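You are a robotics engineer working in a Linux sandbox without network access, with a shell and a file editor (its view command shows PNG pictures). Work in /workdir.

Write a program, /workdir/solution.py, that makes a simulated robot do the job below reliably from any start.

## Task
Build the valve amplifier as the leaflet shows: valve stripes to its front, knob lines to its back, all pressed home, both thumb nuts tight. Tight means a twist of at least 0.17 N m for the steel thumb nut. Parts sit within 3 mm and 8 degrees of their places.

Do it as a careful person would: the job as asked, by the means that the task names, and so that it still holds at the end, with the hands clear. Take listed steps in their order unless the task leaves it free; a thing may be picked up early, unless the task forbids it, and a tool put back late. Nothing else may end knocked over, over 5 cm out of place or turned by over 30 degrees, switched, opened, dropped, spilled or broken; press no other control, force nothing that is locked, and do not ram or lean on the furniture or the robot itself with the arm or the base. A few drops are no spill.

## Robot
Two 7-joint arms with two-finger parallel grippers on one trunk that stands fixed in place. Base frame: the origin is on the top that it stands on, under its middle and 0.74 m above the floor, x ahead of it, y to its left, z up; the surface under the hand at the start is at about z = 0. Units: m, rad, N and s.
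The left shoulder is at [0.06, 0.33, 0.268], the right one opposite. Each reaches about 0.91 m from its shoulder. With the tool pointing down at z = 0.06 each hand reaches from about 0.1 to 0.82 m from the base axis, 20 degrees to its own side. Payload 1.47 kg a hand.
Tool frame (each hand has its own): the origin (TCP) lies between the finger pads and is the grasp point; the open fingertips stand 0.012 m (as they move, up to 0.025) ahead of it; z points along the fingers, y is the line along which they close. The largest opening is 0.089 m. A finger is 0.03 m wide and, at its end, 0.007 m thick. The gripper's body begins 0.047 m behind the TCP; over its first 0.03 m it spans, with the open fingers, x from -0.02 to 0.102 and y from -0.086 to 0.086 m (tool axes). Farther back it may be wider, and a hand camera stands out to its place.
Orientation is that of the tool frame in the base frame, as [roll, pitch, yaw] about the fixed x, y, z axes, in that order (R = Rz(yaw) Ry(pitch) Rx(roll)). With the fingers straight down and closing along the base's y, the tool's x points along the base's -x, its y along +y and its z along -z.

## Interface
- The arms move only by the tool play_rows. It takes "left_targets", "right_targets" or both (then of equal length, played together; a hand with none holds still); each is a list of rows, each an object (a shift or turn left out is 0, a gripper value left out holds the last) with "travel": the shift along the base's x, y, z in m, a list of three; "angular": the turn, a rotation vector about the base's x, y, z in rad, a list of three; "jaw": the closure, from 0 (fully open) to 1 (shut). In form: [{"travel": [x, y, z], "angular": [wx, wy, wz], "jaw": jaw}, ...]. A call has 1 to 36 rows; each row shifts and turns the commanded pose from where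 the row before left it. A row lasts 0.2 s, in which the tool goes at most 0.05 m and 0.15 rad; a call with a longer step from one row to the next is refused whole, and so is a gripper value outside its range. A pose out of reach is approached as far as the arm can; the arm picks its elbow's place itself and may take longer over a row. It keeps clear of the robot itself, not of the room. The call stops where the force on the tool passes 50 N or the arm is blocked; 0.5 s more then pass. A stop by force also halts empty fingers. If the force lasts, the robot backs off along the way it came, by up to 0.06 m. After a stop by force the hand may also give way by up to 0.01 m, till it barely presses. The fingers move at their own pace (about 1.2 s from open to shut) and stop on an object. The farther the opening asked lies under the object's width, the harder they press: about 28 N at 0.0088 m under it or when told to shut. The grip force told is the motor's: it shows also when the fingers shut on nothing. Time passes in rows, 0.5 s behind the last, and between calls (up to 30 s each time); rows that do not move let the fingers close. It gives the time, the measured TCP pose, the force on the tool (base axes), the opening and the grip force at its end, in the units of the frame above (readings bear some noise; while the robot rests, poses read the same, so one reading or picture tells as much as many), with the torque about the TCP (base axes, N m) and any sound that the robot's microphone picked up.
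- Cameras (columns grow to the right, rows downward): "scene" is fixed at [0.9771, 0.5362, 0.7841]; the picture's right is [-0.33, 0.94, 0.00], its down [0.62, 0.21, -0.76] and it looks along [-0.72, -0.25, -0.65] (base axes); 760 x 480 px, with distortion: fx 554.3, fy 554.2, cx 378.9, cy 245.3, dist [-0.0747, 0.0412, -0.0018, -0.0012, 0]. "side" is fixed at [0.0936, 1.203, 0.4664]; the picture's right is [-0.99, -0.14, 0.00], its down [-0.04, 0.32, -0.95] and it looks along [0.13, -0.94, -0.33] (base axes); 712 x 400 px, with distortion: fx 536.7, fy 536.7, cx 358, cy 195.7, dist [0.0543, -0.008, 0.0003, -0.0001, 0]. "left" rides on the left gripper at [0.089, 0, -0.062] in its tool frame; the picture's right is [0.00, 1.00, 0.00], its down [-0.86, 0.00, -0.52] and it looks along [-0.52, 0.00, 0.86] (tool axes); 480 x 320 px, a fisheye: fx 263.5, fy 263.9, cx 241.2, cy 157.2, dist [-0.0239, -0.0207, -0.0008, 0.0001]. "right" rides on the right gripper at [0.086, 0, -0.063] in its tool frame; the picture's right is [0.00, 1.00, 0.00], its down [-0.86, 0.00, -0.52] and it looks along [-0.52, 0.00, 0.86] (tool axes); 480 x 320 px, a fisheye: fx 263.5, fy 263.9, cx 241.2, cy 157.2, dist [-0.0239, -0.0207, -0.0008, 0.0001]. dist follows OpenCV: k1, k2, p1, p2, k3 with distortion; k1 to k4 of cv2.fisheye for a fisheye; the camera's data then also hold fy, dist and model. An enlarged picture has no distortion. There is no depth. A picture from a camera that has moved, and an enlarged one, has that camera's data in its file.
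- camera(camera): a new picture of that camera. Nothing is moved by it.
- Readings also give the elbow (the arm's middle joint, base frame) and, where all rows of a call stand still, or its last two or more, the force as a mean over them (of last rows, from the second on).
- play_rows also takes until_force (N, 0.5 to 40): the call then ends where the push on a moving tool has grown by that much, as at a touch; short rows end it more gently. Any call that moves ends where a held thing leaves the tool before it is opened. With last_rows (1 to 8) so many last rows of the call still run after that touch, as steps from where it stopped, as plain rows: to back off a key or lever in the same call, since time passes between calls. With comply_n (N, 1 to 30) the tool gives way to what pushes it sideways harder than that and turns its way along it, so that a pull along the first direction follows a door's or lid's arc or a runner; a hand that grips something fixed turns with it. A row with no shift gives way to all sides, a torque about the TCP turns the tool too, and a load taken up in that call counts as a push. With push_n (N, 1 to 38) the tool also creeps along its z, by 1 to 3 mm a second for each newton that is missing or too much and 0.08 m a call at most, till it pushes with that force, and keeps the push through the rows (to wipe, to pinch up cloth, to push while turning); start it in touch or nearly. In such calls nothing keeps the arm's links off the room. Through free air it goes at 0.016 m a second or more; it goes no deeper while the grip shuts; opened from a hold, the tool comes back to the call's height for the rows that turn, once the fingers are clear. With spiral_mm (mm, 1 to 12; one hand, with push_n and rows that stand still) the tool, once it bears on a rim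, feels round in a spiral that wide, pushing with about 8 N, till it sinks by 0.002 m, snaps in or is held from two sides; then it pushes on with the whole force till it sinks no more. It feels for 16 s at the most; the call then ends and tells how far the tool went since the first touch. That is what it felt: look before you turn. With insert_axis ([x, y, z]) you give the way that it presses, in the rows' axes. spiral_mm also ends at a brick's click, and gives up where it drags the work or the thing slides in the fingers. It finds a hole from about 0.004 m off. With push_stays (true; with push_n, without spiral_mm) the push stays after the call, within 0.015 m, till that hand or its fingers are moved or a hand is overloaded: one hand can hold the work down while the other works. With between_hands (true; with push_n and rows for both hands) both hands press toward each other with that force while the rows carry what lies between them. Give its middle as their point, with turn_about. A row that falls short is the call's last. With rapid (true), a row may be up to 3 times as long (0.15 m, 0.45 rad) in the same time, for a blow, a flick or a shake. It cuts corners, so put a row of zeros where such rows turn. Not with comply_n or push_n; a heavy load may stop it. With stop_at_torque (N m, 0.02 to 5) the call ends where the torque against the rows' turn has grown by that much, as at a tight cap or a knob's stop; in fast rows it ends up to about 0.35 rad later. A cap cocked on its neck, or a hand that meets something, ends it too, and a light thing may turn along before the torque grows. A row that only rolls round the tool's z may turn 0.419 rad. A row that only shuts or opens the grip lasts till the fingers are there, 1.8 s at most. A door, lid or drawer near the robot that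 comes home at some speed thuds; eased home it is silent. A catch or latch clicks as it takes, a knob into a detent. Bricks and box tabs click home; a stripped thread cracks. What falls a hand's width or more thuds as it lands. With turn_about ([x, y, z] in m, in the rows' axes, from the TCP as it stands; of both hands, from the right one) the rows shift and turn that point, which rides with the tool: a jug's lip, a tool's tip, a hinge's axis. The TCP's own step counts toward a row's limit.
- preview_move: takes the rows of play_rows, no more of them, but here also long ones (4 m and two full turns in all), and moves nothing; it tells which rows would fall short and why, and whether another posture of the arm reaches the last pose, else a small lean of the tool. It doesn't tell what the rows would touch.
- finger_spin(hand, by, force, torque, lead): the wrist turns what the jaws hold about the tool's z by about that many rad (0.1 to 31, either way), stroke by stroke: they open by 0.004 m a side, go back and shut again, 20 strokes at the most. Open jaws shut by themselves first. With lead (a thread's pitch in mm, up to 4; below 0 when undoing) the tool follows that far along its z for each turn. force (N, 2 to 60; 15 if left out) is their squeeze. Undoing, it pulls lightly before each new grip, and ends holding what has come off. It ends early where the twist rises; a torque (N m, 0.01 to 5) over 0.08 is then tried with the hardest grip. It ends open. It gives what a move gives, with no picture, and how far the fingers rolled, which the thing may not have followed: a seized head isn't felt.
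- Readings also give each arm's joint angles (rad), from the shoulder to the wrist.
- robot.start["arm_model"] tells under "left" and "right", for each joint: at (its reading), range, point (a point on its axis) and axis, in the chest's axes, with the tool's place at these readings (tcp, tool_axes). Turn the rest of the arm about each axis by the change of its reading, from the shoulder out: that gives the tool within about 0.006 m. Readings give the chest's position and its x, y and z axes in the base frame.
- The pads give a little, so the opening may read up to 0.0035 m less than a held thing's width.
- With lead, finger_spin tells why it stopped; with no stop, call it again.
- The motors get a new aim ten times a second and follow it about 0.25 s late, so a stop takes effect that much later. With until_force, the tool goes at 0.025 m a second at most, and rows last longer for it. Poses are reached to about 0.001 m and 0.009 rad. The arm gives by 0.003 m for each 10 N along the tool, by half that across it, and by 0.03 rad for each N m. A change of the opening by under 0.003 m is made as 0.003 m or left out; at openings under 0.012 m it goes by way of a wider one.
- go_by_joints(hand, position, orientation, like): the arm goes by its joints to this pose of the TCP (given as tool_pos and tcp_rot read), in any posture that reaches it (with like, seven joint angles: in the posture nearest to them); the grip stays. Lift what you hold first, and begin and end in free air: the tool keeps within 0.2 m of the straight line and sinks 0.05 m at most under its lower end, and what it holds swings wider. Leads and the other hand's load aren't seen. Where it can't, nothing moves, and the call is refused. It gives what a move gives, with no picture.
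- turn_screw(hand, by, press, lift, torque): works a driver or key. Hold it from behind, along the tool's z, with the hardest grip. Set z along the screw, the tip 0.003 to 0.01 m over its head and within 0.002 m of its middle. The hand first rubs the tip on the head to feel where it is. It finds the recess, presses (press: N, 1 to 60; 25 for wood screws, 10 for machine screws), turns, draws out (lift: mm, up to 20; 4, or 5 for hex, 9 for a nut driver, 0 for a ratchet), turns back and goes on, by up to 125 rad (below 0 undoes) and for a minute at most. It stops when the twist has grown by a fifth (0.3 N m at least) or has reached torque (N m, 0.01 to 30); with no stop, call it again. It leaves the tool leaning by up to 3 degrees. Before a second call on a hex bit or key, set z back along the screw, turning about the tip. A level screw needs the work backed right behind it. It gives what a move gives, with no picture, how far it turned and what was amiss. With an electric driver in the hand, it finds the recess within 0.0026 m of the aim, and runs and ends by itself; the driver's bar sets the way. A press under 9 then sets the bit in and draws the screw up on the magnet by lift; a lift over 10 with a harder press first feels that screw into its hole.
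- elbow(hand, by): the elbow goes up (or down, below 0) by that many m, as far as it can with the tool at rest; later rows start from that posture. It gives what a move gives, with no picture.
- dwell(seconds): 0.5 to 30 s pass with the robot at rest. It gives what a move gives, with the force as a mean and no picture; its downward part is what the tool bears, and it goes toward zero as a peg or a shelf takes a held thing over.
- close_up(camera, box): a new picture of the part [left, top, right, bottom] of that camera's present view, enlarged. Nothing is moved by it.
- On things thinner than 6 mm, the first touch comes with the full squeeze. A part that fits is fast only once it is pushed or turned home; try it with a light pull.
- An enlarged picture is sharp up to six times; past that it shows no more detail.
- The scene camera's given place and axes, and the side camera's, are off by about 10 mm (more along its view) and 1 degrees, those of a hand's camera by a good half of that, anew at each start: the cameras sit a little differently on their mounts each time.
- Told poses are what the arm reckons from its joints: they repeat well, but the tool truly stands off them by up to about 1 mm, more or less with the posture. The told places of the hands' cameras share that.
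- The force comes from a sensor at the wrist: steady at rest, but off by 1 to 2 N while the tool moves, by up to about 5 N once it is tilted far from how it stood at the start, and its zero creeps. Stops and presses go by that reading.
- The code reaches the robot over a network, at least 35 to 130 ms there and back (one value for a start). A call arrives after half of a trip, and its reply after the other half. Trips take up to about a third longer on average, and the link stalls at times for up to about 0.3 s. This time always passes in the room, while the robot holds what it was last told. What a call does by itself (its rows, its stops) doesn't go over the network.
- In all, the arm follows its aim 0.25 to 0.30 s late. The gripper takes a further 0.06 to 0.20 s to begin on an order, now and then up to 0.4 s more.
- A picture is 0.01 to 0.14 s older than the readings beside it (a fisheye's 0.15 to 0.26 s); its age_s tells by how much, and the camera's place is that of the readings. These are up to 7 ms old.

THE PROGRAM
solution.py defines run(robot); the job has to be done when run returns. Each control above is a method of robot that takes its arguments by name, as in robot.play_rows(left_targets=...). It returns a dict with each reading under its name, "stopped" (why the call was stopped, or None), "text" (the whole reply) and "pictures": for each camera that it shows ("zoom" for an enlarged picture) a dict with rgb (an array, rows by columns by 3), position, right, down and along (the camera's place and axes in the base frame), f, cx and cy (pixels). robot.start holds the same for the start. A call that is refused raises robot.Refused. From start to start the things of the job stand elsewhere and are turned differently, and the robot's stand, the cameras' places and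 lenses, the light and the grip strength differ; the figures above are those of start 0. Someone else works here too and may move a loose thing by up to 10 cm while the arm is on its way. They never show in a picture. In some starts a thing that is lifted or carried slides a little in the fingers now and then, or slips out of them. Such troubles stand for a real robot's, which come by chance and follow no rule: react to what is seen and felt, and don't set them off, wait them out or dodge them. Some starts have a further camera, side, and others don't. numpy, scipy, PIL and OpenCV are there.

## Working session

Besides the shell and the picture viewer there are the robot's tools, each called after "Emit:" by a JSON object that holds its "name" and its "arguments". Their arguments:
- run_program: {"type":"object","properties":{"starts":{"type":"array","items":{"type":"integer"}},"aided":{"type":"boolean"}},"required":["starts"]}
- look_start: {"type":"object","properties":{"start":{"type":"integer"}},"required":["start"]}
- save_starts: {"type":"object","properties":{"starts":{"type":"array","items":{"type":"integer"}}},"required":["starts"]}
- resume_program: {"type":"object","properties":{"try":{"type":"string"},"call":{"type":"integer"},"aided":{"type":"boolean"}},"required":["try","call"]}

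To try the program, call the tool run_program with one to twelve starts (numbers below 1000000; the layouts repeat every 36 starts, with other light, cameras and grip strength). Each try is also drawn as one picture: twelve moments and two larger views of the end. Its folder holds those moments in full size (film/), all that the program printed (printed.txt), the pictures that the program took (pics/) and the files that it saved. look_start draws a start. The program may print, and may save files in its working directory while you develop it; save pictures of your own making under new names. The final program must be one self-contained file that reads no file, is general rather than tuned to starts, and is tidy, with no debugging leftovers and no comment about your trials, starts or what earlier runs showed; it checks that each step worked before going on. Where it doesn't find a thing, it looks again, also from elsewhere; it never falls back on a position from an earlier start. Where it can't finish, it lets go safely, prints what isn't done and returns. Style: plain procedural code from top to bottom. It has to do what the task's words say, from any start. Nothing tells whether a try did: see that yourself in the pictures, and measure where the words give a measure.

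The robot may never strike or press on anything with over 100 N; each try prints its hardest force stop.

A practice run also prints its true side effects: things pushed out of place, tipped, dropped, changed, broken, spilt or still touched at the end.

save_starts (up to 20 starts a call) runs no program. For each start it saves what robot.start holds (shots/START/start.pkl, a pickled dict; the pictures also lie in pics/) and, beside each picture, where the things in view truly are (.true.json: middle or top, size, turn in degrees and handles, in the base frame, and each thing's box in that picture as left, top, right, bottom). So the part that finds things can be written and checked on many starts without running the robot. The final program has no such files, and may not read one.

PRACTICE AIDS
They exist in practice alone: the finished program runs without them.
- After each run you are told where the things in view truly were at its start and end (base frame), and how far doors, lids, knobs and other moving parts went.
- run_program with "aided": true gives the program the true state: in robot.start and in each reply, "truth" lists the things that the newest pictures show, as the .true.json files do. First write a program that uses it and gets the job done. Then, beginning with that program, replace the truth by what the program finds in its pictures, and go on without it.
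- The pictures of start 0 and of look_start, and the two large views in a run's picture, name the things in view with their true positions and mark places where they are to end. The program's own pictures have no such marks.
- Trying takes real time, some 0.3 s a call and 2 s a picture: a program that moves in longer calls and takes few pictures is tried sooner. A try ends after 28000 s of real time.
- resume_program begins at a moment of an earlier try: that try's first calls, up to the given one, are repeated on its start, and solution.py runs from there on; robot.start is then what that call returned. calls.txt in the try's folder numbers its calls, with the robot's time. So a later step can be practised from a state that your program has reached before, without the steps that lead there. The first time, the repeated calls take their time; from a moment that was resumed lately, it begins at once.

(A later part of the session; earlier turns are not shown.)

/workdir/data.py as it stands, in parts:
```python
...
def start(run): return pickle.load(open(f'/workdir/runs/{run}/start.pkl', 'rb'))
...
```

Emit:
{"name": "run_program", "arguments": {"starts": [36,38,39,42,43,51,52,55,57,60,62,70], "aided": true}}

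```text
start 36: the program ran to its end; ended at 473 s after 292 calls; force stops 0; side effects: none; picture: runs/015_start36/film.png
truly, at the start (base frame, m): amplifier chassis middle [0.275, 0.218, 0.085], turned -88.0 degrees; valve shield middle [0.424, 0.598, 0.042], turned -110.0 degrees; valve shield middle [0.427, 0.25, 0.033], turned 56.0 degrees; valve guard middle [0.32, -0.165, 0.031], turned 0.0 degrees; short valve middle [0.209, 0.458, 0.047], turned -64.0 degrees; short valve middle [0.282, 0.549, 0.047], turned -119.0 degrees; tall valve middle [0.207, 0.548, 0.055], turned -79.0 degrees; tall valve middle [0.353, 0.506, 0.055], turned -104.0 degrees; fat valve middle [0.284, 0.459, 0.058], turned -54.0 degrees; cream knob middle [0.22, -0.03, 0.018], turned -60.0 degrees; cream knob middle [0.22, -0.09, 0.018], turned -110.0 degrees; cream knob middle [0.3, -0.03, 0.018], turned -130.0 degrees; red lamp cap middle [0.3, -0.09, 0.018], turned -90.0 degrees; steel thumb nut middle [0.42, -0.03, 0.018], turned -90.0 degrees; steel thumb nut middle [0.42, -0.09, 0.018], turned -90.0 degrees; valve board middle [0.313, 0.505, 0.011], turned -89.0 degrees
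truly, at the end (base frame, m): amplifier chassis middle [0.275, 0.218, 0.085], turned -88.0 degrees; valve shield middle [0.273, 0.27, 0.085], turned -158.0 degrees; valve shield middle [0.271, 0.322, 0.085], turned 112.0 degrees; valve guard middle [0.275, 0.219, 0.161], turned 92.0 degrees; short valve middle [0.27, 0.322, 0.09], turned -89.0 degrees; short valve middle [0.273, 0.27, 0.09], turned -88.0 degrees; tall valve middle [0.277, 0.166, 0.098], turned -88.0 degrees; tall valve middle [0.275, 0.218, 0.098], turned -88.0 degrees; fat valve middle [0.279, 0.114, 0.101], turned -88.0 degrees; cream knob middle [0.213, 0.215, 0.064], turned -88.0 degrees; cream knob middle [0.209, 0.32, 0.065], turned -88.0 degrees; red lamp cap middle [0.217, 0.137, 0.065], turned -75.0 degrees; steel thumb nut middle [0.269, 0.363, 0.172], turned -41.0 degrees; steel thumb nut middle [0.281, 0.073, 0.172], turned -88.0 degrees; yellow synth plug middle [0.27, 0.726, 0.007], turned -90.0 degrees; purple synth plug middle [0.27, 0.748, 0.007], turned -90.0 degrees

start 38: the program ran to its end; ended at 446 s after 273 calls; force stops 0; side effects: none; picture: runs/015_start38/film.png
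truly, at the start (base frame, m): amplifier chassis middle [0.304, 0.204, 0.085], turned -91.0 degrees; valve shield middle [0.511, 0.518, 0.019], turned 89.0 degrees; valve shield middle [0.444, 0.326, 0.033], turned -165.0 degrees; valve guard middle [0.315, -0.152, 0.031], turned 2.0 degrees; short valve middle [0.215, 0.455, 0.047], turned -65.0 degrees; short valve middle [0.29, 0.545, 0.047], turned -120.0 degrees; tall valve middle [0.215, 0.545, 0.055], turned -80.0 degrees; tall valve middle [0.36, 0.5, 0.055], turned -105.0 degrees; fat valve middle [0.29, 0.455, 0.058], turned -55.0 degrees; cream knob middle [0.21, -0.021, 0.018], turned -58.0 degrees; cream knob middle [0.208, -0.099, 0.018], turned -152.0 degrees; cream knob middle [0.29, -0.018, 0.018], turned -128.0 degrees; red lamp cap middle [0.292, -0.078, 0.018], turned -88.0 degrees; steel thumb nut middle [0.41, -0.014, 0.018], turned -88.0 degrees; steel thumb nut middle [0.412, -0.074, 0.018], turned -88.0 degrees; amplifier leaflet middle [0.589, 0.21, 0.133], turned -88.0 degrees
truly, at the end (base frame, m): amplifier chassis middle [0.304, 0.204, 0.085], turned -91.0 degrees; valve shield middle [0.511, 0.518, 0.019], turned 89.0 degrees; valve shield middle [0.305, 0.308, 0.085], turned -115.0 degrees; valve guard middle [0.304, 0.204, 0.161], turned 89.0 degrees; short valve middle [0.305, 0.308, 0.09], turned -91.0 degrees; short valve middle [0.304, 0.256, 0.09], turned -91.0 degrees; tall valve middle [0.303, 0.152, 0.098], turned -91.0 degrees; tall valve middle [0.304, 0.204, 0.098], turned -91.0 degrees; fat valve middle [0.303, 0.1, 0.101], turned -91.0 degrees; cream knob middle [0.242, 0.257, 0.064], turned -90.0 degrees; cream knob middle [0.242, 0.204, 0.064], turned -90.0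 degrees; cream knob middle [0.245, 0.304, 0.07], turned -83.0 degrees; red lamp cap middle [0.241, 0.127, 0.064], turned -71.0 degrees; steel thumb nut middle [0.305, 0.349, 0.172], turned -44.0 degrees; steel thumb nut middle [0.302, 0.059, 0.172], turned -91.0 degrees; yellow synth plug middle [0.27, 0.727, 0.007], turned -90.0 degrees

start 39: the program ran to its end; ended at 499 s after 286 calls; force stops 0; side effects: none; picture: runs/015_start39/film.png
truly, at the start (base frame, m): amplifier chassis middle [0.314, 0.19, 0.085], turned -81.0 degrees; valve shield middle [0.462, 0.575, 0.042], turned -76.0 degrees; valve shield middle [0.439, 0.427, 0.042], turned -114.0 degrees; valve guard middle [0.37, -0.165, 0.031], turned 0.0 degrees; short valve middle [0.265, 0.455, 0.047], turned -65.0 degrees; short valve middle [0.34, 0.545, 0.047], turned -120.0 degrees; tall valve middle [0.265, 0.545, 0.055], turned -80.0 degrees; tall valve middle [0.41, 0.5, 0.055], turned -105.0 degrees; fat valve middle [0.34, 0.455, 0.058], turned -55.0 degrees; cream knob middle [0.27, -0.03, 0.018], turned -60.0 degrees; cream knob middle [0.252, -0.11, 0.018], turned 14.0 degrees; cream knob middle [0.35, -0.03, 0.018], turned -130.0 degrees; red lamp cap middle [0.35, -0.09, 0.018], turned -90.0 degrees; steel thumb nut middle [0.47, -0.03, 0.018], turned -90.0 degrees; steel thumb nut middle [0.47, -0.09, 0.018], turned -90.0 degrees; amplifier leaflet middle [0.645, 0.186, 0.133], turned -93.0 degrees
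truly, at the end (base frame, m): amplifier chassis middle [0.314, 0.19, 0.085], turned -81.0 degrees; valve shield middle [0.306, 0.241, 0.085], turned -131.0 degrees; valve shield middle [0.298, 0.293, 0.085], turned -141.0 degrees; valve guard middle [0.314, 0.189, 0.161], turned 99.0 degrees; short valve middle [0.298, 0.293, 0.09], turned -81.0 degrees; short valve middle [0.306, 0.241, 0.09], turned -81.0 degrees; tall valve middle [0.321, 0.139, 0.098], turned -81.0 degrees; tall valve middle [0.313, 0.19, 0.099], turned -86.0 degrees; fat valve middle [0.329, 0.087, 0.102], turned -73.0 degrees; cream knob middle [0.245, 0.232, 0.064], turned -81.0 degrees; cream knob middle [0.253, 0.18, 0.064], turned -82.0 degrees; cream knob middle [0.237, 0.284, 0.065], turned -81.0 degrees; red lamp cap middle [0.264, 0.104, 0.064], turned -83.0 degrees; steel thumb nut middle [0.292, 0.333, 0.172], turned -51.0 degrees; steel thumb nut middle [0.335, 0.047, 0.172], turned -94.0 degrees; yellow synth plug middle [0.32, 0.726, 0.007], turned -90.0 degrees

start 42: the program ran to its end; ended at 446 s after 283 calls; force stops 0; side effects: none; picture: runs/015_start42/film.png
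truly, at the start (base frame, m): amplifier chassis middle [0.292, 0.198, 0.085], turned -107.0 degrees; valve shield middle [0.348, 0.624, 0.033], turned -177.0 degrees; valve shield middle [0.492, 0.515, 0.033], turned -46.0 degrees; valve guard middle [0.32, -0.165, 0.031], turned 0.0 degrees; short valve middle [0.215, 0.455, 0.047], turned -65.0 degrees; short valve middle [0.29, 0.545, 0.047], turned -120.0 degrees; tall valve middle [0.215, 0.545, 0.055], turned -80.0 degrees; tall valve middle [0.36, 0.5, 0.055], turned -105.0 degrees; fat valve middle [0.29, 0.455, 0.058], turned -55.0 degrees; cream knob middle [0.206, -0.033, 0.018], turned 67.0 degrees; cream knob middle [0.22, -0.09, 0.018], turned -110.0 degrees; cream knob middle [0.3, -0.03, 0.018], turned -130.0 degrees; red lamp cap middle [0.3, -0.09, 0.018], turned -90.0 degrees; steel thumb nut middle [0.42, -0.03, 0.018], turned -90.0 degrees; steel thumb nut middle [0.42, -0.09, 0.018], turned -90.0 degrees; valve board middle [0.32, 0.5, 0.011], turned -90.0 degrees
truly, at the end (base frame, m): amplifier chassis middle [0.292, 0.198, 0.085], turned -107.0 degrees; valve shield middle [0.308, 0.247, 0.085], turned 123.0 degrees; valve shield middle [0.323, 0.298, 0.085], turned -74.0 degrees; valve guard middle [0.292, 0.198, 0.161], turned 73.0 degrees; short valve middle [0.323, 0.297, 0.09], turned -107.0 degrees; short valve middle [0.308, 0.248, 0.09], turned -107.0 degrees; tall valve middle [0.277, 0.148, 0.098], turned -107.0 degrees; tall valve middle [0.292, 0.198, 0.098], turned -111.0 degrees; fat valve middle [0.261, 0.099, 0.102], turned -96.0 degrees; cream knob middle [0.249, 0.266, 0.064], turned -112.0 degrees; cream knob middle [0.233, 0.216, 0.064], turned -108.0 degrees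; cream knob middle [0.367, -0.094, 0.018], turned -135.0 degrees; red lamp cap middle [0.21, 0.142, 0.064], turned -80.0 degrees; steel thumb nut middle [0.42, -0.052, 0.021], turned -63.0 degrees; steel thumb nut middle [0.335, 0.336, 0.172], turned -90.0 degrees; yellow synth plug middle [0.27, 0.727, 0.007], turned -90.0 degrees

start 43: the program ran to its end; ended at 437 s after 281 calls; force stops 0; side effects: none; picture: runs/015_start43/film.png
truly, at the start (base frame, m): amplifier chassis middle [0.29, 0.19, 0.085], turned -84.0 degrees; valve shield middle [0.516, 0.583, 0.02], turned 86.0 degrees; valve shield middle [0.553, 0.497, 0.033], turned -127.0 degrees; valve guard middle [0.313, -0.162, 0.031], turned 0.0 degrees; short valve middle [0.215, 0.455, 0.047], turned -65.0 degrees; short valve middle [0.29, 0.545, 0.047], turned -120.0 degrees; tall valve middle [0.215, 0.545, 0.055], turned -80.0 degrees; tall valve middle [0.36, 0.5, 0.055], turned -105.0 degrees; fat valve middle [0.29, 0.455, 0.058], turned -55.0 degrees; cream knob middle [0.213, -0.027, 0.018], turned -60.0 degrees; cream knob middle [0.213, -0.087, 0.018], turned -110.0 degrees; cream knob middle [0.293, -0.027, 0.018], turned -130.0 degrees; red lamp cap middle [0.293, -0.087, 0.018], turned -90.0 degrees; steel thumb nut middle [0.413, -0.028, 0.018], turned -90.0 degrees; steel thumb nut middle [0.413, -0.088, 0.018], turned -90.0 degrees; valve board middle [0.32, 0.5, 0.011], turned -90.0 degrees
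truly, at the end (base frame, m): amplifier chassis middle [0.29, 0.19, 0.085], turned -84.0 degrees; valve shield middle [0.516, 0.583, 0.02], turned 86.0 degrees; valve shield middle [0.28, 0.293, 0.085], turned -154.0 degrees; valve guard middle [0.29, 0.19, 0.161], turned 96.0 degrees; short valve middle [0.28, 0.294, 0.09], turned -84.0 degrees; short valve middle [0.285, 0.242, 0.09], turned -84.0 degrees; tall valve middle [0.295, 0.139, 0.098], turned -84.0 degrees; tall valve middle [0.29, 0.19, 0.098], turned -85.0 degrees; fat valve middle [0.3, 0.087, 0.101], turned -84.0 degrees; cream knob middle [0.223, 0.236, 0.064], turned -83.0 degrees; cream knob middle [0.228, 0.183, 0.064], turned -91.0 degrees; cream knob middle [0.218, 0.289, 0.064], turned -97.0 degrees; red lamp cap middle [0.236, 0.107, 0.064], turned -85.0 degrees; steel thumb nut middle [0.276, 0.335, 0.172], turned -43.0 degrees; steel thumb nut middle [0.304, 0.046, 0.172], turned -97.0 degrees; yellow synth plug middle [0.27, 0.702, 0.007], turned -90.0 degrees

start 51: the program ran to its end; ended at 506 s after 330 calls; force stops 0; side effects: none; picture: runs/015_start51/film.png
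truly, at the start (base frame, m): amplifier chassis middle [0.35, -0.036, 0.085], turned -96.0 degrees; valve shield middle [0.49, 0.263, 0.042], turned -99.0 degrees; valve shield middle [0.169, 0.051, 0.033], turned 88.0 degrees; valve guard middle [0.37, -0.415, 0.031], turned 0.0 degrees; short valve middle [0.265, 0.205, 0.047], turned -65.0 degrees; short valve middle [0.34, 0.295, 0.047], turned -120.0 degrees; tall valve middle [0.265, 0.295, 0.055], turned -80.0 degrees; tall valve middle [0.41, 0.25, 0.055], turned -105.0 degrees; fat valve middle [0.34, 0.205, 0.058], turned -55.0 degrees; cream knob middle [0.281, -0.284, 0.018], turned 133.0 degrees; cream knob middle [0.27, -0.34, 0.018], turned -110.0 degrees; cream knob middle [0.35, -0.28, 0.018], turned -130.0 degrees; red lamp cap middle [0.35, -0.34, 0.018], turned -90.0 degrees; steel thumb nut middle [0.47, -0.28, 0.018], turned -90.0 degrees; steel thumb nut middle [0.47, -0.34, 0.018], turned -90.0 degrees; amplifier leaflet middle [0.654, -0.043, 0.133], turned -87.0 degrees
truly, at the end (base frame, m): amplifier chassis middle [0.35, -0.036, 0.085], turned -96.0 degrees; valve shield middle [0.356, 0.016, 0.085], turned -136.0 degrees; valve shield middle [0.361, 0.067, 0.085], turned 114.0 degrees; valve guard middle [0.35, -0.036, 0.161], turned 84.0 degrees; short valve middle [0.361, 0.067, 0.09], turned -96.0 degrees; short valve middle [0.356, 0.016, 0.09], turned -97.0 degrees; tall valve middle [0.344, -0.088, 0.098], turned -96.0 degrees; tall valve middle [0.35, -0.036, 0.098], turned -96.0 degrees; fat valve middle [0.339, -0.14, 0.101], turned -96.0 degrees; cream knob middle [0.294, 0.022, 0.064], turned -96.0 degrees; cream knob middle [0.288, -0.03, 0.064], turned -92.0 degrees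; cream knob middle [0.3, 0.075, 0.064], turned -97.0 degrees; red lamp cap middle [0.28, -0.107, 0.065], turned -50.0 degrees; steel thumb nut middle [0.366, 0.108, 0.172], turned -47.0 degrees; steel thumb nut middle [0.334, -0.18, 0.172], turned -54.0 degrees; white synth plug middle [0.32, -0.623, 0.007], turned -90.0 degrees

start 52: the program ran to its end; ended at 426 s after 267 calls; force stops 0; side effects: none; picture: runs/015_start52/film.png
truly, at the start (base frame, m): amplifier chassis middle [0.262, 0.2, 0.085], turned -106.0 degrees; valve shield middle [0.524, 0.623, 0.033], turned -1.0 degrees; valve shield middle [0.456, 0.513, 0.042], turned 161.0 degrees; valve guard middle [0.317, -0.159, 0.031], turned 1.0 degrees; short valve middle [0.215, 0.455, 0.047], turned -65.0 degrees; short valve middle [0.29, 0.545, 0.047], turned -120.0 degrees; tall valve middle [0.251, 0.529, 0.024], turned -20.0 degrees; tall valve middle [0.36, 0.5, 0.055], turned -105.0 degrees; fat valve middle [0.29, 0.455, 0.058], turned -55.0 degrees; cream knob middle [0.214, -0.027, 0.018], turned -59.0 degrees; cream knob middle [0.232, -0.107, 0.018], turned 1.0 degrees; cream knob middle [0.294, -0.025, 0.018], turned -129.0 degrees; red lamp cap middle [0.295, -0.085, 0.018], turned -89.0 degrees; steel thumb nut middle [0.413, -0.022, 0.018], turned -89.0 degrees; steel thumb nut middle [0.395, -0.089, 0.018], turned -88.0 degrees; knob board middle [0.315, -0.099, 0.013], turned -89.0 degrees
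truly, at the end (base frame, m): amplifier chassis middle [0.262, 0.2, 0.085], turned -106.0 degrees; valve shield middle [0.277, 0.249, 0.085], turned -56.0 degrees; valve shield middle [0.29, 0.3, 0.085], turned 128.0 degrees; valve guard middle [0.262, 0.2, 0.161], turned 74.0 degrees; short valve middle [0.291, 0.299, 0.09], turned -106.0 degrees; short valve middle [0.277, 0.25, 0.09], turned -106.0 degrees; tall valve middle [0.251, 0.529, 0.024], turned -20.0 degrees; tall valve middle [0.262, 0.2, 0.098], turned -106.0 degrees; fat valve middle [0.233, 0.1, 0.101], turned -106.0 degrees; cream knob middle [0.217, 0.267, 0.064], turned -105.0 degrees; cream knob middle [0.202, 0.216, 0.064], turned -105.0 degrees; cream knob middle [0.232, 0.318, 0.064], turned -99.0 degrees; red lamp cap middle [0.181, 0.142, 0.064], turned -88.0 degrees; steel thumb nut middle [0.302, 0.339, 0.172], turned -36.0 degrees; steel thumb nut middle [0.222, 0.06, 0.172], turned -90.0 degrees; yellow synth plug middle [0.27, 0.726, 0.007], turned -90.0 degrees

start 55: the program ran to its end; ended at 427 s after 285 calls; force stops 1, the hardest at 62 N; side effects: va left is still touched; picture: runs/015_start55/film.png
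truly, at the start (base frame, m): amplifier chassis middle [0.273, 0.222, 0.085], turned -92.0 degrees; valve shield middle [0.343, 0.569, 0.042], turned -65.0 degrees; valve shield middle [0.455, 0.16, 0.033], turned -153.0 degrees; valve guard middle [0.32, -0.165, 0.031], turned 0.0 degrees; short valve middle [0.215, 0.455, 0.047], turned -65.0 degrees; short valve middle [0.283, 0.562, 0.048], turned 68.0 degrees; tall valve middle [0.215, 0.545, 0.055], turned -80.0 degrees; tall valve middle [0.36, 0.5, 0.055], turned -105.0 degrees; fat valve middle [0.29, 0.455, 0.058], turned -55.0 degrees; cream knob middle [0.22, -0.03, 0.018], turned -60.0 degrees; cream knob middle [0.235, -0.107, 0.018], turned 55.0 degrees; cream knob middle [0.3, -0.03, 0.018], turned -130.0 degrees; red lamp cap middle [0.3, -0.09, 0.018], turned -90.0 degrees; steel thumb nut middle [0.42, -0.03, 0.018], turned -90.0 degrees; steel thumb nut middle [0.436, -0.103, 0.018], turned -2.0 degrees; amplifier leaflet middle [0.611, 0.176, 0.133], turned -91.0 degrees
truly, at the end (base frame, m): amplifier chassis middle [0.273, 0.222, 0.085], turned -92.0 degrees; valve shield middle [0.285, 0.113, 0.084], turned 168.0 degrees; valve shield middle [0.194, 0.249, 0.133], turned -18.0 degrees; valve guard middle [0.161, 0.026, 0.047], turned 88.0 degrees; short valve middle [0.277, 0.326, 0.09], turned -97.0 degrees; short valve middle [0.259, 0.212, 0.161], turned -60.0 degrees; tall valve middle [0.46, 0.288, 0.016], turned -58.0 degrees; tall valve middle [0.146, -0.138, 0.02], turned 101.0 degrees; fat valve middle [0.267, 0.168, 0.081], turned -21.0 degrees; cream knob middle [0.215, 0.329, 0.082], turned -93.0 degrees; cream knob middle [0.213, 0.277, 0.064], turned -91.0 degrees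; cream knob middle [0.215, 0.33, 0.064], turned -93.0 degrees; red lamp cap middle [0.207, 0.147, 0.064], turned -82.0 degrees; steel thumb nut middle [0.177, 0.446, 0.013], turned -150.0 degrees; steel thumb nut middle [0.221, 0.416, 0.009], turned -65.0 degrees; yellow synth plug middle [0.27, 0.726, 0.007], turned -90.0 degrees

start 57: the program ran to its end; ended at 381 s after 251 calls; force stops 0; side effects: none; picture: runs/015_start57/film.png
truly, at the start (base frame, m): amplifier chassis middle [0.285, 0.194, 0.085], turned -101.0 degrees; valve shield middle [0.513, 0.613, 0.019], turned -59.0 degrees; valve shield middle [0.363, 0.667, 0.023], turned 2.0 degrees; valve guard middle [0.32, -0.165, 0.031], turned 0.0 degrees; short valve middle [0.215, 0.455, 0.047], turned -65.0 degrees; short valve middle [0.29, 0.545, 0.047], turned -120.0 degrees; tall valve middle [0.215, 0.545, 0.055], turned -80.0 degrees; tall valve middle [0.36, 0.5, 0.055], turned -105.0 degrees; fat valve middle [0.29, 0.455, 0.058], turned -55.0 degrees; cream knob middle [0.22, -0.03, 0.018], turned -60.0 degrees; cream knob middle [0.22, -0.09, 0.018], turned -110.0 degrees; cream knob middle [0.3, -0.03, 0.018], turned -130.0 degrees; red lamp cap middle [0.3, -0.09, 0.018], turned -90.0 degrees; steel thumb nut middle [0.42, -0.03, 0.018], turned -90.0 degrees; steel thumb nut middle [0.42, -0.09, 0.018], turned -90.0 degrees; valve board middle [0.32, 0.5, 0.011], turned -90.0 degrees
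truly, at the end (base frame, m): amplifier chassis middle [0.285, 0.194, 0.085], turned -101.0 degrees; valve shield middle [0.513, 0.613, 0.019], turned -59.0 degrees; valve shield middle [0.363, 0.667, 0.023], turned 2.0 degrees; valve guard middle [0.286, 0.194, 0.161], turned 79.0 degrees; short valve middle [0.305, 0.296, 0.09], turned -101.0 degrees; short valve middle [0.295, 0.245, 0.09], turned -101.0 degrees; tall valve middle [0.275, 0.143, 0.098], turned -101.0 degrees; tall valve middle [0.285, 0.194, 0.098], turned -101.0 degrees; fat valve middle [0.264, 0.092, 0.101], turned -101.0 degrees; cream knob middle [0.234, 0.257, 0.064], turned -101.0 degrees; cream knob middle [0.224, 0.205, 0.064], turned -101.0 degrees; cream knob middle [0.245, 0.309, 0.064], turned -101.0 degrees; red lamp cap middle [0.209, 0.129, 0.064], turned -83.0 degrees; steel thumb nut middle [0.313, 0.336, 0.172], turned -41.0 degrees; steel thumb nut middle [0.256, 0.052, 0.172], turned -89.0 degrees; yellow synth plug middle [0.27, 0.726, 0.007], turned -90.0 degrees

start 60: the program ran to its end; ended at 442 s after 270 calls; force stops 0; side effects: none; picture: runs/015_start60/film.png
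truly, at the start (base frame, m): amplifier chassis middle [0.282, 0.205, 0.085], turned -91.0 degrees; valve shield middle [0.454, 0.519, 0.042], turned -104.0 degrees; valve shield middle [0.56, 0.459, 0.033], turned 164.0 degrees; valve guard middle [0.32, -0.165, 0.031], turned 0.0 degrees; short valve middle [0.215, 0.455, 0.047], turned -65.0 degrees; short valve middle [0.29, 0.545, 0.047], turned -120.0 degrees; tall valve middle [0.215, 0.545, 0.055], turned -80.0 degrees; tall valve middle [0.364, 0.46, 0.025], turned 164.0 degrees; fat valve middle [0.29, 0.455, 0.058], turned -55.0 degrees; cream knob middle [0.22, -0.03, 0.018], turned -60.0 degrees; cream knob middle [0.206, -0.089, 0.018], turned 120.0 degrees; cream knob middle [0.3, -0.03, 0.018], turned -130.0 degrees; red lamp cap middle [0.3, -0.09, 0.018], turned -90.0 degrees; steel thumb nut middle [0.42, -0.03, 0.018], turned -90.0 degrees; steel thumb nut middle [0.425, -0.074, 0.018], turned 24.0 degrees; amplifier leaflet middle [0.605, 0.175, 0.133], turned -87.0 degrees
truly, at the end (base frame, m): amplifier chassis middle [0.281, 0.205, 0.085], turned -91.0 degrees; valve shield middle [0.283, 0.309, 0.085], turned -131.0 degrees; valve shield middle [0.283, 0.257, 0.085], turned 129.0 degrees; valve guard middle [0.282, 0.205, 0.161], turned 89.0 degrees; short valve middle [0.283, 0.309, 0.09], turned -91.0 degrees; short valve middle [0.282, 0.257, 0.09], turned -91.0 degrees; tall valve middle [0.281, 0.205, 0.098], turned -95.0 degrees; tall valve middle [0.364, 0.463, 0.024], turned 81.0 degrees; fat valve middle [0.279, 0.102, 0.102], turned -90.0 degrees; cream knob middle [0.219, 0.206, 0.064], turned -91.0 degrees; cream knob middle [0.206, -0.089, 0.018], turned 120.0 degrees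; cream knob middle [0.221, 0.312, 0.064], turned -87.0 degrees; red lamp cap middle [0.218, 0.129, 0.064], turned -83.0 degrees; steel thumb nut middle [0.284, 0.35, 0.172], turned -78.0 degrees; steel thumb nut middle [0.278, 0.06, 0.172], turned 19.0 degrees; yellow synth plug middle [0.27, 0.726, 0.007], turned -90.0 degrees

start 62: the program ran to its end; ended at 114 s after 98 calls; force stops 0; side effects: none; picture: runs/015_start62/film.png
truly, at the start (base frame, m): amplifier chassis middle [0.261, 0.216, 0.085], turned -90.0 degrees; valve shield middle [0.523, 0.482, 0.033], turned 21.0 degrees; valve shield middle [0.444, 0.263, 0.033], turned -62.0 degrees; valve guard middle [0.307, -0.173, 0.031], turned -3.0 degrees; short valve middle [0.215, 0.455, 0.047], turned -65.0 degrees; short valve middle [0.29, 0.545, 0.047], turned -120.0 degrees; tall valve middle [0.215, 0.545, 0.055], turned -80.0 degrees; tall valve middle [0.36, 0.5, 0.055], turned -105.0 degrees; fat valve middle [0.29, 0.455, 0.058], turned -55.0 degrees; cream knob middle [0.214, -0.033, 0.018], turned -63.0 degrees; cream knob middle [0.211, -0.093, 0.018], turned -113.0 degrees; cream knob middle [0.294, -0.037, 0.018], turned -133.0 degrees; red lamp cap middle [0.291, -0.097, 0.018], turned -93.0 degrees; steel thumb nut middle [0.414, -0.043, 0.018], turned -93.0 degrees; steel thumb nut middle [0.411, -0.103, 0.018], turned -93.0 degrees; valve board middle [0.32, 0.5, 0.011], turned -90.0 degrees
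truly, at the end (base frame, m): amplifier chassis middle [0.261, 0.216, 0.085], turned -90.0 degrees; valve shield middle [0.523, 0.482, 0.033], turned 21.0 degrees; valve shield middle [0.444, 0.263, 0.033], turned -62.0 degrees; valve guard middle [0.307, -0.173, 0.031], turned -3.0 degrees; short valve middle [0.215, 0.455, 0.047], turned -65.0 degrees; short valve middle [0.29, 0.545, 0.047], turned -120.0 degrees; tall valve middle [0.215, 0.545, 0.055], turned -80.0 degrees; tall valve middle [0.36, 0.5, 0.055], turned -105.0 degrees; fat valve middle [0.29, 0.455, 0.058], turned -55.0 degrees; cream knob middle [0.199, 0.321, 0.065], turned -87.0 degrees; cream knob middle [0.211, -0.093, 0.018], turned -113.0 degrees; cream knob middle [0.294, -0.037, 0.018], turned -133.0 degrees; red lamp cap middle [0.291, -0.097, 0.018], turned -93.0 degrees; steel thumb nut middle [0.414, -0.043, 0.018], turned -93.0 degrees; steel thumb nut middle [0.411, -0.103, 0.018], turned -93.0 degrees; valve board middle [0.32, 0.5, 0.011], turned -90.0 degrees

start 70: the program ran to its end; ended at 458 s after 282 calls; force stops 0; side effects: none; picture: runs/015_start70/film.png
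truly, at the start (base frame, m): amplifier chassis middle [0.259, 0.195, 0.085], turned -91.0 degrees; valve shield middle [0.446, 0.458, 0.042], turned 45.0 degrees; valve shield middle [0.466, 0.345, 0.019], turned 4.0 degrees; valve guard middle [0.32, -0.165, 0.031], turned 0.0 degrees; short valve middle [0.21, 0.441, 0.047], turned -66.0 degrees; short valve middle [0.286, 0.531, 0.047], turned -121.0 degrees; tall valve middle [0.211, 0.531, 0.055], turned -81.0 degrees; tall valve middle [0.355, 0.485, 0.055], turned -106.0 degrees; fat valve middle [0.285, 0.441, 0.058], turned -56.0 degrees; cream knob middle [0.239, -0.033, 0.018], turned 137.0 degrees; cream knob middle [0.22, -0.09, 0.018], turned -110.0 degrees; cream knob middle [0.3, -0.03, 0.018], turned -130.0 degrees; red lamp cap middle [0.3, -0.09, 0.018], turned -90.0 degrees; steel thumb nut middle [0.436, -0.031, 0.018], turned 37.0 degrees; steel thumb nut middle [0.42, -0.09, 0.018], turned -90.0 degrees; valve board middle [0.315, 0.485, 0.011], turned -91.0 degrees
truly, at the end (base frame, m): amplifier chassis middle [0.259, 0.195, 0.085], turned -91.0 degrees; valve shield middle [0.261, 0.299, 0.085], turned 19.0 degrees; valve shield middle [0.466, 0.345, 0.019], turned 4.0 degrees; valve guard middle [0.258, 0.195, 0.161], turned 90.0 degrees; short valve middle [0.26, 0.299, 0.09], turned -91.0 degrees; short valve middle [0.259, 0.247, 0.09], turned -90.0 degrees; tall valve middle [0.258, 0.143, 0.098], turned -91.0 degrees; tall valve middle [0.259, 0.195, 0.098], turned -91.0 degrees; fat valve middle [0.258, 0.091, 0.101], turned -91.0 degrees; cream knob middle [0.197, 0.248, 0.064], turned -91.0 degrees; cream knob middle [0.197, 0.195, 0.064], turned -90.0 degrees; cream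 knob middle [0.198, 0.301, 0.065], turned -92.0 degrees; red lamp cap middle [0.196, 0.118, 0.064], turned -91.0 degrees; steel thumb nut middle [0.26, 0.34, 0.172], turned 78.0 degrees; steel thumb nut middle [0.257, 0.05, 0.172], turned -93.0 degrees; red synth plug middle [0.27, 0.655, 0.007], turned -90.0 degrees
```

```bash
cd /workdir; for r in runs/015_*; do echo "== $r $(tail -1 $r/log.txt)"; grep -E 'MOVED|SETBACK|SLID|BUMP|BAD|TRUTH|AFTER|LIFT|NO PART|False' $r/log.txt | cut -c1-210; done
```

```text
== runs/015_start36 [473s c292] END cpu 6.3415 real 1146.1291
[79s c75] RESULT GAIN knob False 0.0009
== runs/015_start38 [446s c273] END cpu 6.0776 real 1021.5182
[93s c73] RESULT GAIN knob False 0.0108
[271s c172] NO PART second shield
== runs/015_start39 [499s c286] END cpu 6.8119 real 1112.7645
[88s c74] RESULT GAIN knob False 0.0098
[329s c197] RESULT first tall valve False 0.0005
[404s c231] RESULT fat valve False -0.0018
[429s c247] INHAND valve guard [0.5411, 0.0624, 8.7999] tilt 0 yaw -0.1217 SLID
== runs/015_start42 [446s c283] END cpu 7.1813 real 1031.3378
[61s c66] BAD GRIP GAIN knob 0.0
[72s c77] MOVED GAIN knob [0.3, -0.03, 0.009] []
[366s c229] RESULT fat valve False 0.0006
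[388s c243] INHAND valve guard [3.648, -0.1381, 4.2999] tilt 0 yaw -0.1094 SLID
[408s c255] SETBACK left thumb nut the left hand could not go on: stopped in row 7 (left hand): the held thing left the tool; the commanded pose is now the measured one
[408s c256] TRUTH 0.0 [('nut', [0.42, -0.052, 0.021], 49), ('nut', [0.42, -0.09, 0.018], 0)]
[416s c264] AFTER [('nut', [0.42, -0.052, 0.021], 50), ('nut', [0.42, -0.09, 0.018], 0)]
[442s c281] NO PART right thumb nut
== runs/015_start43 [437s c281] END cpu 6.5894 real 1058.7254
[89s c87] MOVED TONE knob [0.213, -0.027, 0.009] []
[254s c181] NO PART second shield
== runs/015_start51 [506s c330] END cpu 7.1666 real 1199.424
[196s c153] MOVED lamp cap [0.35, -0.34, 0.009] []
== runs/015_start52 [426s c267] END cpu 6.4415 real 1024.0751
[313s c201] NO PART second tall valve
== runs/015_start55 [426s c285] END cpu 6.6451 real 1451.2425
[67s c70] SETBACK GAIN knob the left hand could not go on: out of reach
[67s c71] TRUTH 0.0216 [('knob', [0.22, -0.03, 0.018], 0), ('knob', [0.235, -0.107, 0.018], 0), ('knob', [0.215, 0.328, 0.103], 0)]
[76s c79] AFTER [('knob', [0.22, -0.03, 0.018], 0), ('knob', [0.235, -0.107, 0.018], 0), ('knob', [0.215, 0.33, 0.065], 0)]
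[151s c114] NO PART VOLUME knob
[231s c154] SETBACK second short valve the left hand could not go on: stopped in row 31 (left hand): the force on the tool passed its limit at 62 N (the readings are from after the stop); the commanded pose is 
[231s c155] TRUTH 0.0295 [('short', [0.277, 0.326, 0.09], 0), ('short', [0.285, 0.264, 0.176], 11)]
[238s c163] AFTER [('short', [0.277, 0.326, 0.09], 0), ('short', [0.29, 0.262, 0.174], 13)]
[238s c165] NO PART second short valve
[253s c172] SETBACK first shield the left hand fell short
[253s c173] TRUTH 0.0377 [('shield', [0.285, 0.113, 0.084], 90), ('shield', [0.279, 0.322, 0.191], 35)]
[257s c180] AFTER [('shield', [0.285, 0.113, 0.084], 90), ('shield', [0.268, 0.314, 0.176], 66)]
[267s c191] MOVED first shield [0.343, 0.569, 0.009] []
[267s c191] NO PART second shield
[274s c200] MOVED first tall valve [0.36, 0.5, 0.01] []
[282s c209] MOVED first tall valve [0.215, 0.545, 0.01] []
[282s c209] NO PART second tall valve
[290s c218] MOVED fat valve [0.29, 0.455, 0.01] []
[290s c218] NO PART fat valve
[311s c229] SETBACK valve guard the left hand fell short
[311s c230] TRUTH 0.0435 [('guard', [0.275, 0.217, 0.191], 6)]
[321s c239] AFTER [('guard', [0.271, 0.215, 0.194], 7)]
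[321s c240] NO PART valve guard
[339s c250] SETBACK left thumb nut the left hand fell short
[339s c251] TRUTH 0.0248 [('nut', [0.28, 0.366, 0.187], 13), ('nut', [0.436, -0.103, 0.018], 0)]
[348s c260] AFTER [('nut', [0.279, 0.358, 0.183], 23), ('nut', [0.436, -0.103, 0.018], 0)]
[422s c283] NO PART right thumb nut
== runs/015_start57 [380s c251] END cpu 6.0676 real 991.3451
[220s c156] NO PART first shield
[220s c156] NO PART second shield
== runs/015_start60 [442s c270] END cpu 6.0881 real 1047.6635
[94s c82] BAD GRIP TONE knob 0.0
[110s c95] MOVED TONE knob [0.22, -0.03, 0.009] []
[313s c202] NO PART second tall valve
[344s c216] RESULT fat valve False -0.0008
== runs/015_start62 [114s c98] END cpu 2.5491 real 324.5753
[65s c66] SETBACK GAIN knob the left hand could not go on: out of reach
[65s c67] TRUTH 0.0216 [('knob', [0.199, 0.3, 0.11], 0), ('knob', [0.211, -0.093, 0.018], 0), ('knob', [0.294, -0.037, 0.018], 0)]
[72s c75] AFTER [('knob', [0.199, 0.3, 0.061], 0), ('knob', [0.211, -0.093, 0.018], 0), ('knob', [0.294, -0.037, 0.018], 0)]
[105s c90] RESULT GAIN knob False 0.0017
[111s c95] SETBACK TONE knob the left hand could not go on: stopped in row 4 (left hand): the arm was blocked (arm near the robot's body); the commanded pose is now the measured one
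[111s c96] TRUTH 0.0416 [('knob', [0.199, 0.321, 0.065], 0), ('knob', [0.211, -0.093, 0.018], 0), ('knob', [0.294, -0.037, 0.018], 0)]
[114s c98] SETBACK in handler the left hand could not go on: out of reach
== runs/015_start70 [458s c282] END cpu 6.5059 real 1061.5333
[94s c75] RESULT GAIN knob False 0.0062
[275s c175] NO PART second shield
[430s c265] MOVED right thumb nut [0.42, -0.09, 0.0095] [([0.421, -0.093, 0.009], 0)]
```

```bash
cd /workdir; p(){ awk -v a=$2 -v b=$3 '{match($2,/c[0-9]+/); n=substr($2,RSTART+1,RLENGTH-1)+0; if(n>=a&&n<=b) print}' runs/$1/log.txt | sed 's/the commanded pose.*//; s/stopped in row [0-9]* (left hand)://' | cut -c1-${4:-230}; echo; }; declare -f p > p.sh; p 015_start55 66 71; p 015_start55 144 156; p 015_start62 62 67; p 015_start62 80 98
```

```text
[60s c67]  . do/feel_along l [0.3013, -0.0296, 0.0373] F [0.0, -0.3, -0.1] w 0.0416 q3,7 2.126 1.201
[62s c68]  . do/set_fingers l [0.3013, -0.0297, 0.0376] F [0.0, -0.3, 0.9] w 0.0216 q3,7 2.126 1.201
[63s c69]  . do/rise l [0.3016, -0.0292, 0.0626] F [0.1, 0.0, 0.3] w 0.0216 q3,7 2.03 1.276
[67s c70]  . do/travel l [0.2156, 0.3292, 0.1226] F [0.1, -0.1, 0.0] w 0.0216 q3,7 0.41 1.033 left hand out of reach, approached as far as the arm can: row 19 (row 19: the arm would meet the robot's body; short by 0.008 m and 0.0 
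[67s c70] SETBACK GAIN knob the left hand could not go on: out of reach
[67s c71] TRUTH 0.0216 [('knob', [0.22, -0.03, 0.018], 0), ('knob', [0.235, -0.107, 0.018], 0), ('knob', [0.215, 0.328, 0.103], 0)]

[211s c144]  . do/set_fingers l [0.2774, 0.3259, 0.1166] F [-0.1, 0.1, -0.1] w 0.0368 q3,7 0.415 1.63
[212s c145]  . do/rise l [0.2773, 0.3264, 0.1677] F [0.1, 0.0, 0.2] w 0.0368 q3,7 0.356 1.628
[213s c146]  . do/rise l [0.2778, 0.3258, 0.1766] F [0.0, 0.0, -0.2] w 0.0368 q3,7 0.349 1.63
[214s c147]  . do/rest l [0.2778, 0.3257, 0.1765] F [0.0, -0.1, 0.3] w 0.0368 q3,7 0.349 1.63
[214s c148] SEATED first short valve [0.3705, 0.0634, 0.0] 0 -5.0
[214s c148] choose short 0.7014 left 6.9464 4.1539 0.016 0.0133 0.0 0.0
[218s c149]  . do/travel l [0.2824, 0.5614, 0.1346] F [0.1, -0.4, 0.1] w 0.048 q3,7 -0.403 0.007
[221s c151]  . do/feel_along l [0.2828, 0.5619, 0.0749] F [0.0, -0.3, 0.4] w 0.048 q3,7 -0.447 -0.033
[223s c152]  . do/set_fingers l [0.2828, 0.562, 0.075] F [-0.1, 0.4, 0.5] w 0.028 q3,7 -0.447 -0.035
[224s c153]  . do/rise l [0.2824, 0.5616, 0.0999] F [0.1, -0.1, -4.3] w 0.028 q3,7 -0.424 -0.009
[231s c154]  . do/travel l [0.2875, 0.2667, 0.1985] F [-0.5, -2.3, 4.8] w 0.0295 q3,7 -0.284 -1.651 the left upper arm leant on something, up to 13 N  the force on the tool passed its limit at 62 N (the readings are from after the
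[231s c154] SETBACK second short valve the left hand could not go on:  the force on the tool passed its limit at 62 N (the readings are from after the stop); 
[231s c155] TRUTH 0.0295 [('short', [0.277, 0.326, 0.09], 0), ('short', [0.285, 0.264, 0.176], 11)]
[233s c156]  . set_fingers l [0.2878, 0.2667, 0.1995] F [0.0, -0.3, 0.0] w 0.0491 q3,7 -0.291 -1.655

[59s c63]  . do/feel_along l [0.2135, -0.0338, 0.0377] F [-0.1, 0.2, 0.1] w 0.0412 q3,7 1.929 0.948
[61s c64]  . do/set_fingers l [0.2135, -0.0337, 0.0375] F [0.0, 0.3, 0.2] w 0.0216 q3,7 1.93 0.948
[62s c65]  . do/rise l [0.2135, -0.0335, 0.0617] F [0.0, 0.3, 0.3] w 0.0216 q3,7 1.766 1.005
[65s c66]  . do/travel l [0.1989, 0.2996, 0.1304] F [0.1, 0.5, 0.0] w 0.0216 q3,7 0.414 -0.288 left hand out of reach, approached as far as the arm can: row 12 (row 12: the arm would meet the robot's body; short by 0.019 m and 0.0
[65s c66] SETBACK GAIN knob the left hand could not go on: out of reach
[65s c67] TRUTH 0.0216 [('knob', [0.199, 0.3, 0.11], 0), ('knob', [0.211, -0.093, 0.018], 0), ('knob', [0.294, -0.037, 0.018], 0)]

[84s c81]  . do/feel_along l [0.2011, 0.2987, 0.093] F [-0.3, 0.2, 0.1] w 0.0416 q3,7 -1.107 2.704 left hand out of reach, approached as far as the arm can: row 10 (row 10: joint 2, 4 at its end (1 is at the shoulder); short by 0.
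[86s c82]  . do/set_fingers l [0.2011, 0.2987, 0.093] F [-0.2, 0.2, 0.2] w 0.0208 q3,7 -1.107 2.704
[87s c83]  . do/rise l [0.2016, 0.299, 0.118] F [-0.2, 0.0, -0.1] w 0.0208 q3,7 -0.901 2.691
[89s c84]  . do/travel l [0.1988, 0.3208, 0.1152] F [-0.1, 0.1, -0.2] w 0.0208 q3,7 -0.897 2.475
[89s c86] INHAND GAIN knob [-0.2535, 0.8055, -0.8166] tilt 0 yaw 0.3243 
[90s c87]  . do l [0.2, 0.3183, 0.112] F [-0.1, 0.4, -0.1] w 0.0208 q3,7 -0.906 2.459
[92s c88]  . do/feel_along l [0.2004, 0.319, 0.1065] F [0.1, 0.6, 0.2] w 0.0208 q3,7 -0.946 2.45  the force on the tool changed by as much as was asked; 
[105s c89]  . do l [0.1999, 0.3185, 0.0982] F [-2.5, 3.7, 1.1] w 0.0208 q3,7 -0.998 2.442 left hand out of reach, approached as far as the arm can: row 7, 8 (row 7: joint 2, 4 at its end (1 is at the shoulder); short by 0.0 m and 
[105s c90]  . do l [0.2003, 0.3187, 0.0977] F [-7.2, 3.8, 6.2] w 0.0208 q3,7 -1.007 2.445 left hand out of reach, approached as far as the arm can: row 1 (row 1: joint 2, 4 at its end (1 is at the shoulder); short by 0.0 m and 0.0
[105s c90] RESULT GAIN knob False 0.0017
[108s c91]  . do/set_fingers l [0.2, 0.3186, 0.0979] F [-0.3, 0.5, 0.2] w 0.0304 q3,7 -1.005 2.445
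[109s c92]  . do/rise l [0.2009, 0.3183, 0.121] F [-0.2, -0.2, -0.4] w 0.0304 q3,7 -0.866 2.499
[110s c93]  . do/rest l [0.2009, 0.3184, 0.1211] F [-0.2, -0.2, -0.2] w 0.0304 q3,7 -0.867 2.498
[110s c94] SEATED GAIN knob [0.0, 1.0, 1.0] 0 3.0
[110s c94] choose knob 2.5108 left -2.3213 -1.5708 0.0225 0.0075 0.0 0.7528
[111s c95]  . do/travel l [0.2013, 0.3189, 0.1665] F [-0.4, -0.1, -0.4] w 0.0416 q3,7 -0.628 2.48 left hand out of reach, approached as far as the arm can: row 3 (row 3: the arm would meet the robot's body; short by 0.015 m and 0.
[111s c95] SETBACK TONE knob the left hand could not go on:  the arm was blocked (arm near the robot's body); 
[111s c96] TRUTH 0.0416 [('knob', [0.199, 0.321, 0.065], 0), ('knob', [0.211, -0.093, 0.018], 0), ('knob', [0.294, -0.037, 0.018], 0)]
[113s c97]  . set_fingers l [0.2013, 0.3189, 0.1664] F [0.2, 0.0, -0.2] w 0.0616 q3,7 -0.628 2.482
[114s c98]  . rise l [0.2009, 0.3188, 0.1736] F [0.1, 0.2, -0.4] w 0.0616 q3,7 -0.604 2.485 left hand out of reach, approached as far as the arm can: row 1 (row 1: the arm would meet the robot's body; short by 0.015 m and 0.017 ra
[114s c98] SETBACK in handler the left hand could not go on: out of reach
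[114s c98] END cpu 2.5491 real 324.5753
```

```bash
cd /workdir; . ./p.sh; p 015_start38 61 76;  p 015_start39 190 200; p 015_start39 222 235
```

```text
[55s c61] choose knob 1.6886 left 0.9076 1.5533 0.013 0.0075 0.0 0.3886
[60s c62]  . do/travel l [0.2902, -0.0181, 0.0829] F [0.3, -0.4, -0.1] w 0.0412 q3,7 1.857 1.597
[63s c64]  . do/feel_along l [0.2907, -0.0183, 0.0373] F [0.1, -0.1, 0.0] w 0.0412 q3,7 2.101 1.445
[65s c65]  . do/set_fingers l [0.2906, -0.0182, 0.0372] F [0.0, -0.3, 0.2] w 0.022 q3,7 2.101 1.445
[66s c66]  . do/rise l [0.2904, -0.018, 0.0619] F [-0.1, -0.3, -0.2] w 0.022 q3,7 1.97 1.515
[71s c67]  . do/travel l [0.2435, 0.3088, 0.1154] F [-0.2, 0.1, 0.2] w 0.022 q3,7 0.365 1.405
[71s c69] INHAND GAIN knob [0.5052, 0.9772, -0.798] tilt 0 yaw -0.1842 
[73s c70]  . do l [0.2439, 0.3089, 0.0984] F [-0.2, 0.1, -0.3] w 0.022 q3,7 0.386 1.407
[75s c71]  . do/feel_along l [0.2443, 0.3086, 0.0938] F [-0.1, -0.1, 0.5] w 0.022 q3,7 0.393 1.408  the force on the tool changed by as much as was asked; 
[92s c72]  . do l [0.2444, 0.3079, 0.0938] F [2.0, -1.1, 5.7] w 0.022 q3,7 0.466 1.333 left hand out of reach, approached as far as the arm can: row 1, 2, 3, 6, 7, 8 (row 1: the arm would meet the robot's body; short by 0.0 m and 
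[93s c73]  . do l [0.2444, 0.3079, 0.0938] F [2.1, -0.8, 5.7] w 0.022 q3,7 0.468 1.333 left hand out of reach, approached as far as the arm can: row 1 (row 1: the arm would meet the robot's body; short by 0.0 m and 0.0 rad)
[93s c73] RESULT GAIN knob False 0.0108
[95s c74]  . do/set_fingers l [0.2436, 0.3082, 0.0936] F [0.2, 0.1, 0.3] w 0.0307 q3,7 0.466 1.333
[96s c75]  . do/rise l [0.2432, 0.3083, 0.121] F [0.2, -0.1, 0.0] w 0.0307 q3,7 0.417 1.325
[97s c76]  . do/rest l [0.2432, 0.3082, 0.1208] F [0.3, -0.1, 0.0] w 0.0307 q3,7 0.417 1.325

[309s c190]  . do/rise l [0.4091, 0.4999, 0.113] F [0.0, 0.2, -0.9] w 0.0295 q3,7 0.501 1.143
[313s c191]  . do/travel l [0.3129, 0.19, 0.1636] F [0.1, 0.4, -0.6] w 0.0295 q3,7 0.946 1.916
[313s c193] INHAND first tall valve [0.0048, -0.6479, -0.2014] tilt 0 yaw -0.1786 
[315s c194]  . do l [0.3146, 0.1895, 0.1473] F [0.1, 0.5, -0.7] w 0.0295 q3,7 0.997 1.915
[317s c195]  . do/feel_along l [0.3141, 0.1897, 0.1412] F [-0.2, 0.7, -0.9] w 0.0295 q3,7 1.014 1.911  the force on the tool changed by as much as was asked; 
[326s c196]  . do l [0.3131, 0.1852, 0.1325] F [-1.2, 1.5, 2.7] w 0.0295 q3,7 1.059 1.953 the left tool went since the first touch: [-0.0013, -0.0043, 0.0006]  it sank and bears again, or is held from two sides; 
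[329s c197]  . do l [0.3144, 0.1854, 0.1315] F [-8.9, 5.7, 29.2] w 0.0295 q3,7 1.065 1.951
[329s c197] RESULT first tall valve False 0.0005
[331s c198]  . do/set_fingers l [0.3141, 0.1856, 0.1323] F [0.3, 0.7, -0.3] w 0.0385 q3,7 1.059 1.953
[332s c199]  . do/rise l [0.3136, 0.1855, 0.1804] F [0.0, 0.5, -0.2] w 0.0385 q3,7 0.916 1.962
[333s c200]  . do/rise l [0.3146, 0.1858, 0.1932] F [-0.1, 0.9, -0.3] w 0.0385 q3,7 0.887 1.963

[380s c222]  . do/feel_along l [0.3401, 0.4542, 0.0875] F [0.0, 0.5, -0.3] w 0.0572 q3,7 0.527 1.74
[382s c223]  . do/set_fingers l [0.3401, 0.4543, 0.0876] F [0.2, 0.5, 0.0] w 0.0371 q3,7 0.527 1.74
[383s c224]  . do/rise l [0.34, 0.454, 0.1124] F [0.2, 0.1, -0.7] w 0.0371 q3,7 0.497 1.726
[388s c225]  . do/travel l [0.3299, 0.0867, 0.1636] F [0.1, 0.5, -0.5] w 0.0371 q3,7 1.15 2.059
[388s c227] INHAND fat valve [-0.1594, -0.5424, 0.0011] tilt 1 yaw 0.0127 
[390s c228]  . do l [0.3306, 0.0865, 0.1479] F [0.1, 0.2, -0.7] w 0.0371 q3,7 1.203 2.046
[392s c229]  . do/feel_along l [0.3297, 0.0865, 0.1407] F [-0.4, 0.4, -1.2] w 0.0371 q3,7 1.223 2.044  the force on the tool changed by as much as was asked; 
[402s c230]  . do l [0.3275, 0.0829, 0.1317] F [-1.6, 1.4, 2.5] w 0.0371 q3,7 1.257 2.08 the left tool went since the first touch: [-0.0025, -0.0034, 0.0002]  it sank and bears again, or is held from two sides; 
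[404s c231]  . do l [0.3321, 0.0818, 0.1292] F [-3.1, 4.7, 27.9] w 0.0371 q3,7 1.274 2.08
[404s c231] RESULT fat valve False -0.0018
[406s c232]  . do/set_fingers l [0.3319, 0.0822, 0.1302] F [0.1, 0.5, -0.5] w 0.0457 q3,7 1.267 2.079
[408s c233]  . do/rise l [0.3279, 0.083, 0.1858] F [0.2, 0.4, -0.4] w 0.0457 q3,7 1.096 2.089
[409s c234]  . do/rise l [0.3325, 0.0827, 0.1989] F [0.0, 0.1, -0.8] w 0.0457 q3,7 1.07 2.089
[410s c235]  . do/rest l [0.3323, 0.0826, 0.1987] F [-0.2, 0.3, -0.8] w 0.0457 q3,7 1.072 2.089
```

```bash
cd /workdir; ls runs/015_start55/film; python3 -c "
from data import *
s=start('015_start55'); a=s['arm_model']['left']
for k in a: print(k, np.round(a[k],3).tolist())
print(s['left_joint angles'])
"; grep -c . runs/015_start55/log.txt; grep -h -o 'the left [a-z ]* leant on something, up to [0-9]* N' runs/015_*/log.txt | sort | uniq -c; grep -l 'leant' runs/015_*/log.txt; grep -h 'leant' runs/015_*/log.txt | cut -c1-200
```

```text
00_0s.png
01_22s.png
02_51s.png
03_69s.png
04_87s.png
05_127s.png
06_159s.png
07_202s.png
08_245s.png
09_296s.png
10_368s.png
11_427s.png
at [0.697, -0.771, -0.412, 2.281, -0.282, 1.586, -2.753]
range [[-3.054, 3.054], [-2.025, 2.059], [-3.054, 3.054], [-0.052, 3.159], [-3.054, 3.054], [-1.658, 3.107], [-3.054, 3.054]]
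point [[0.06, 0.33, 0.0], [0.06, 0.33, 0.0], [-0.097, 0.461, 0.21], [-0.057, 0.455, 0.244], [0.267, 0.346, 0.324], [0.267, 0.346, 0.324], [0.338, 0.317, 0.227]]
axis [[0.0, 0.0, -1.0], [0.642, 0.767, 0.0], [0.534, -0.448, -0.717], [0.368, 0.887, -0.279], [-0.925, 0.379, -0.016], [0.379, 0.925, -0.001], [-0.0, 0.001, 1.0]]
214
      1 the left upper arm leant on something, up to 13 N
runs/015_start55/log.txt
[231s c154]  . do/travel l [0.2875, 0.2667, 0.1985] F [-0.5, -2.3, 4.8] w 0.0295 q3,7 -0.284 -1.651 the left upper arm leant on something, up to 13 N stopped in row 31 (left hand): the force on the toTraceback (most recent call last):
  File "<string>", line 4, in <module>
    for k in a: print(k, np.round(a[k],3).tolist())
                         ~~~~~~~~^^^^^^^^
    return _wrapfunc(a, 'round', decimals=decimals, out=out)
    return _wrapit(obj, method, *args, **kwds)
    result = getattr(arr, method)(*args, **kwds)
numpy._core._exceptions._UFuncOutputCastingError: Cannot cast ufunc 'multiply' output from dtype('float64') to dtype('bool') with casting rule 'same_kind'
```

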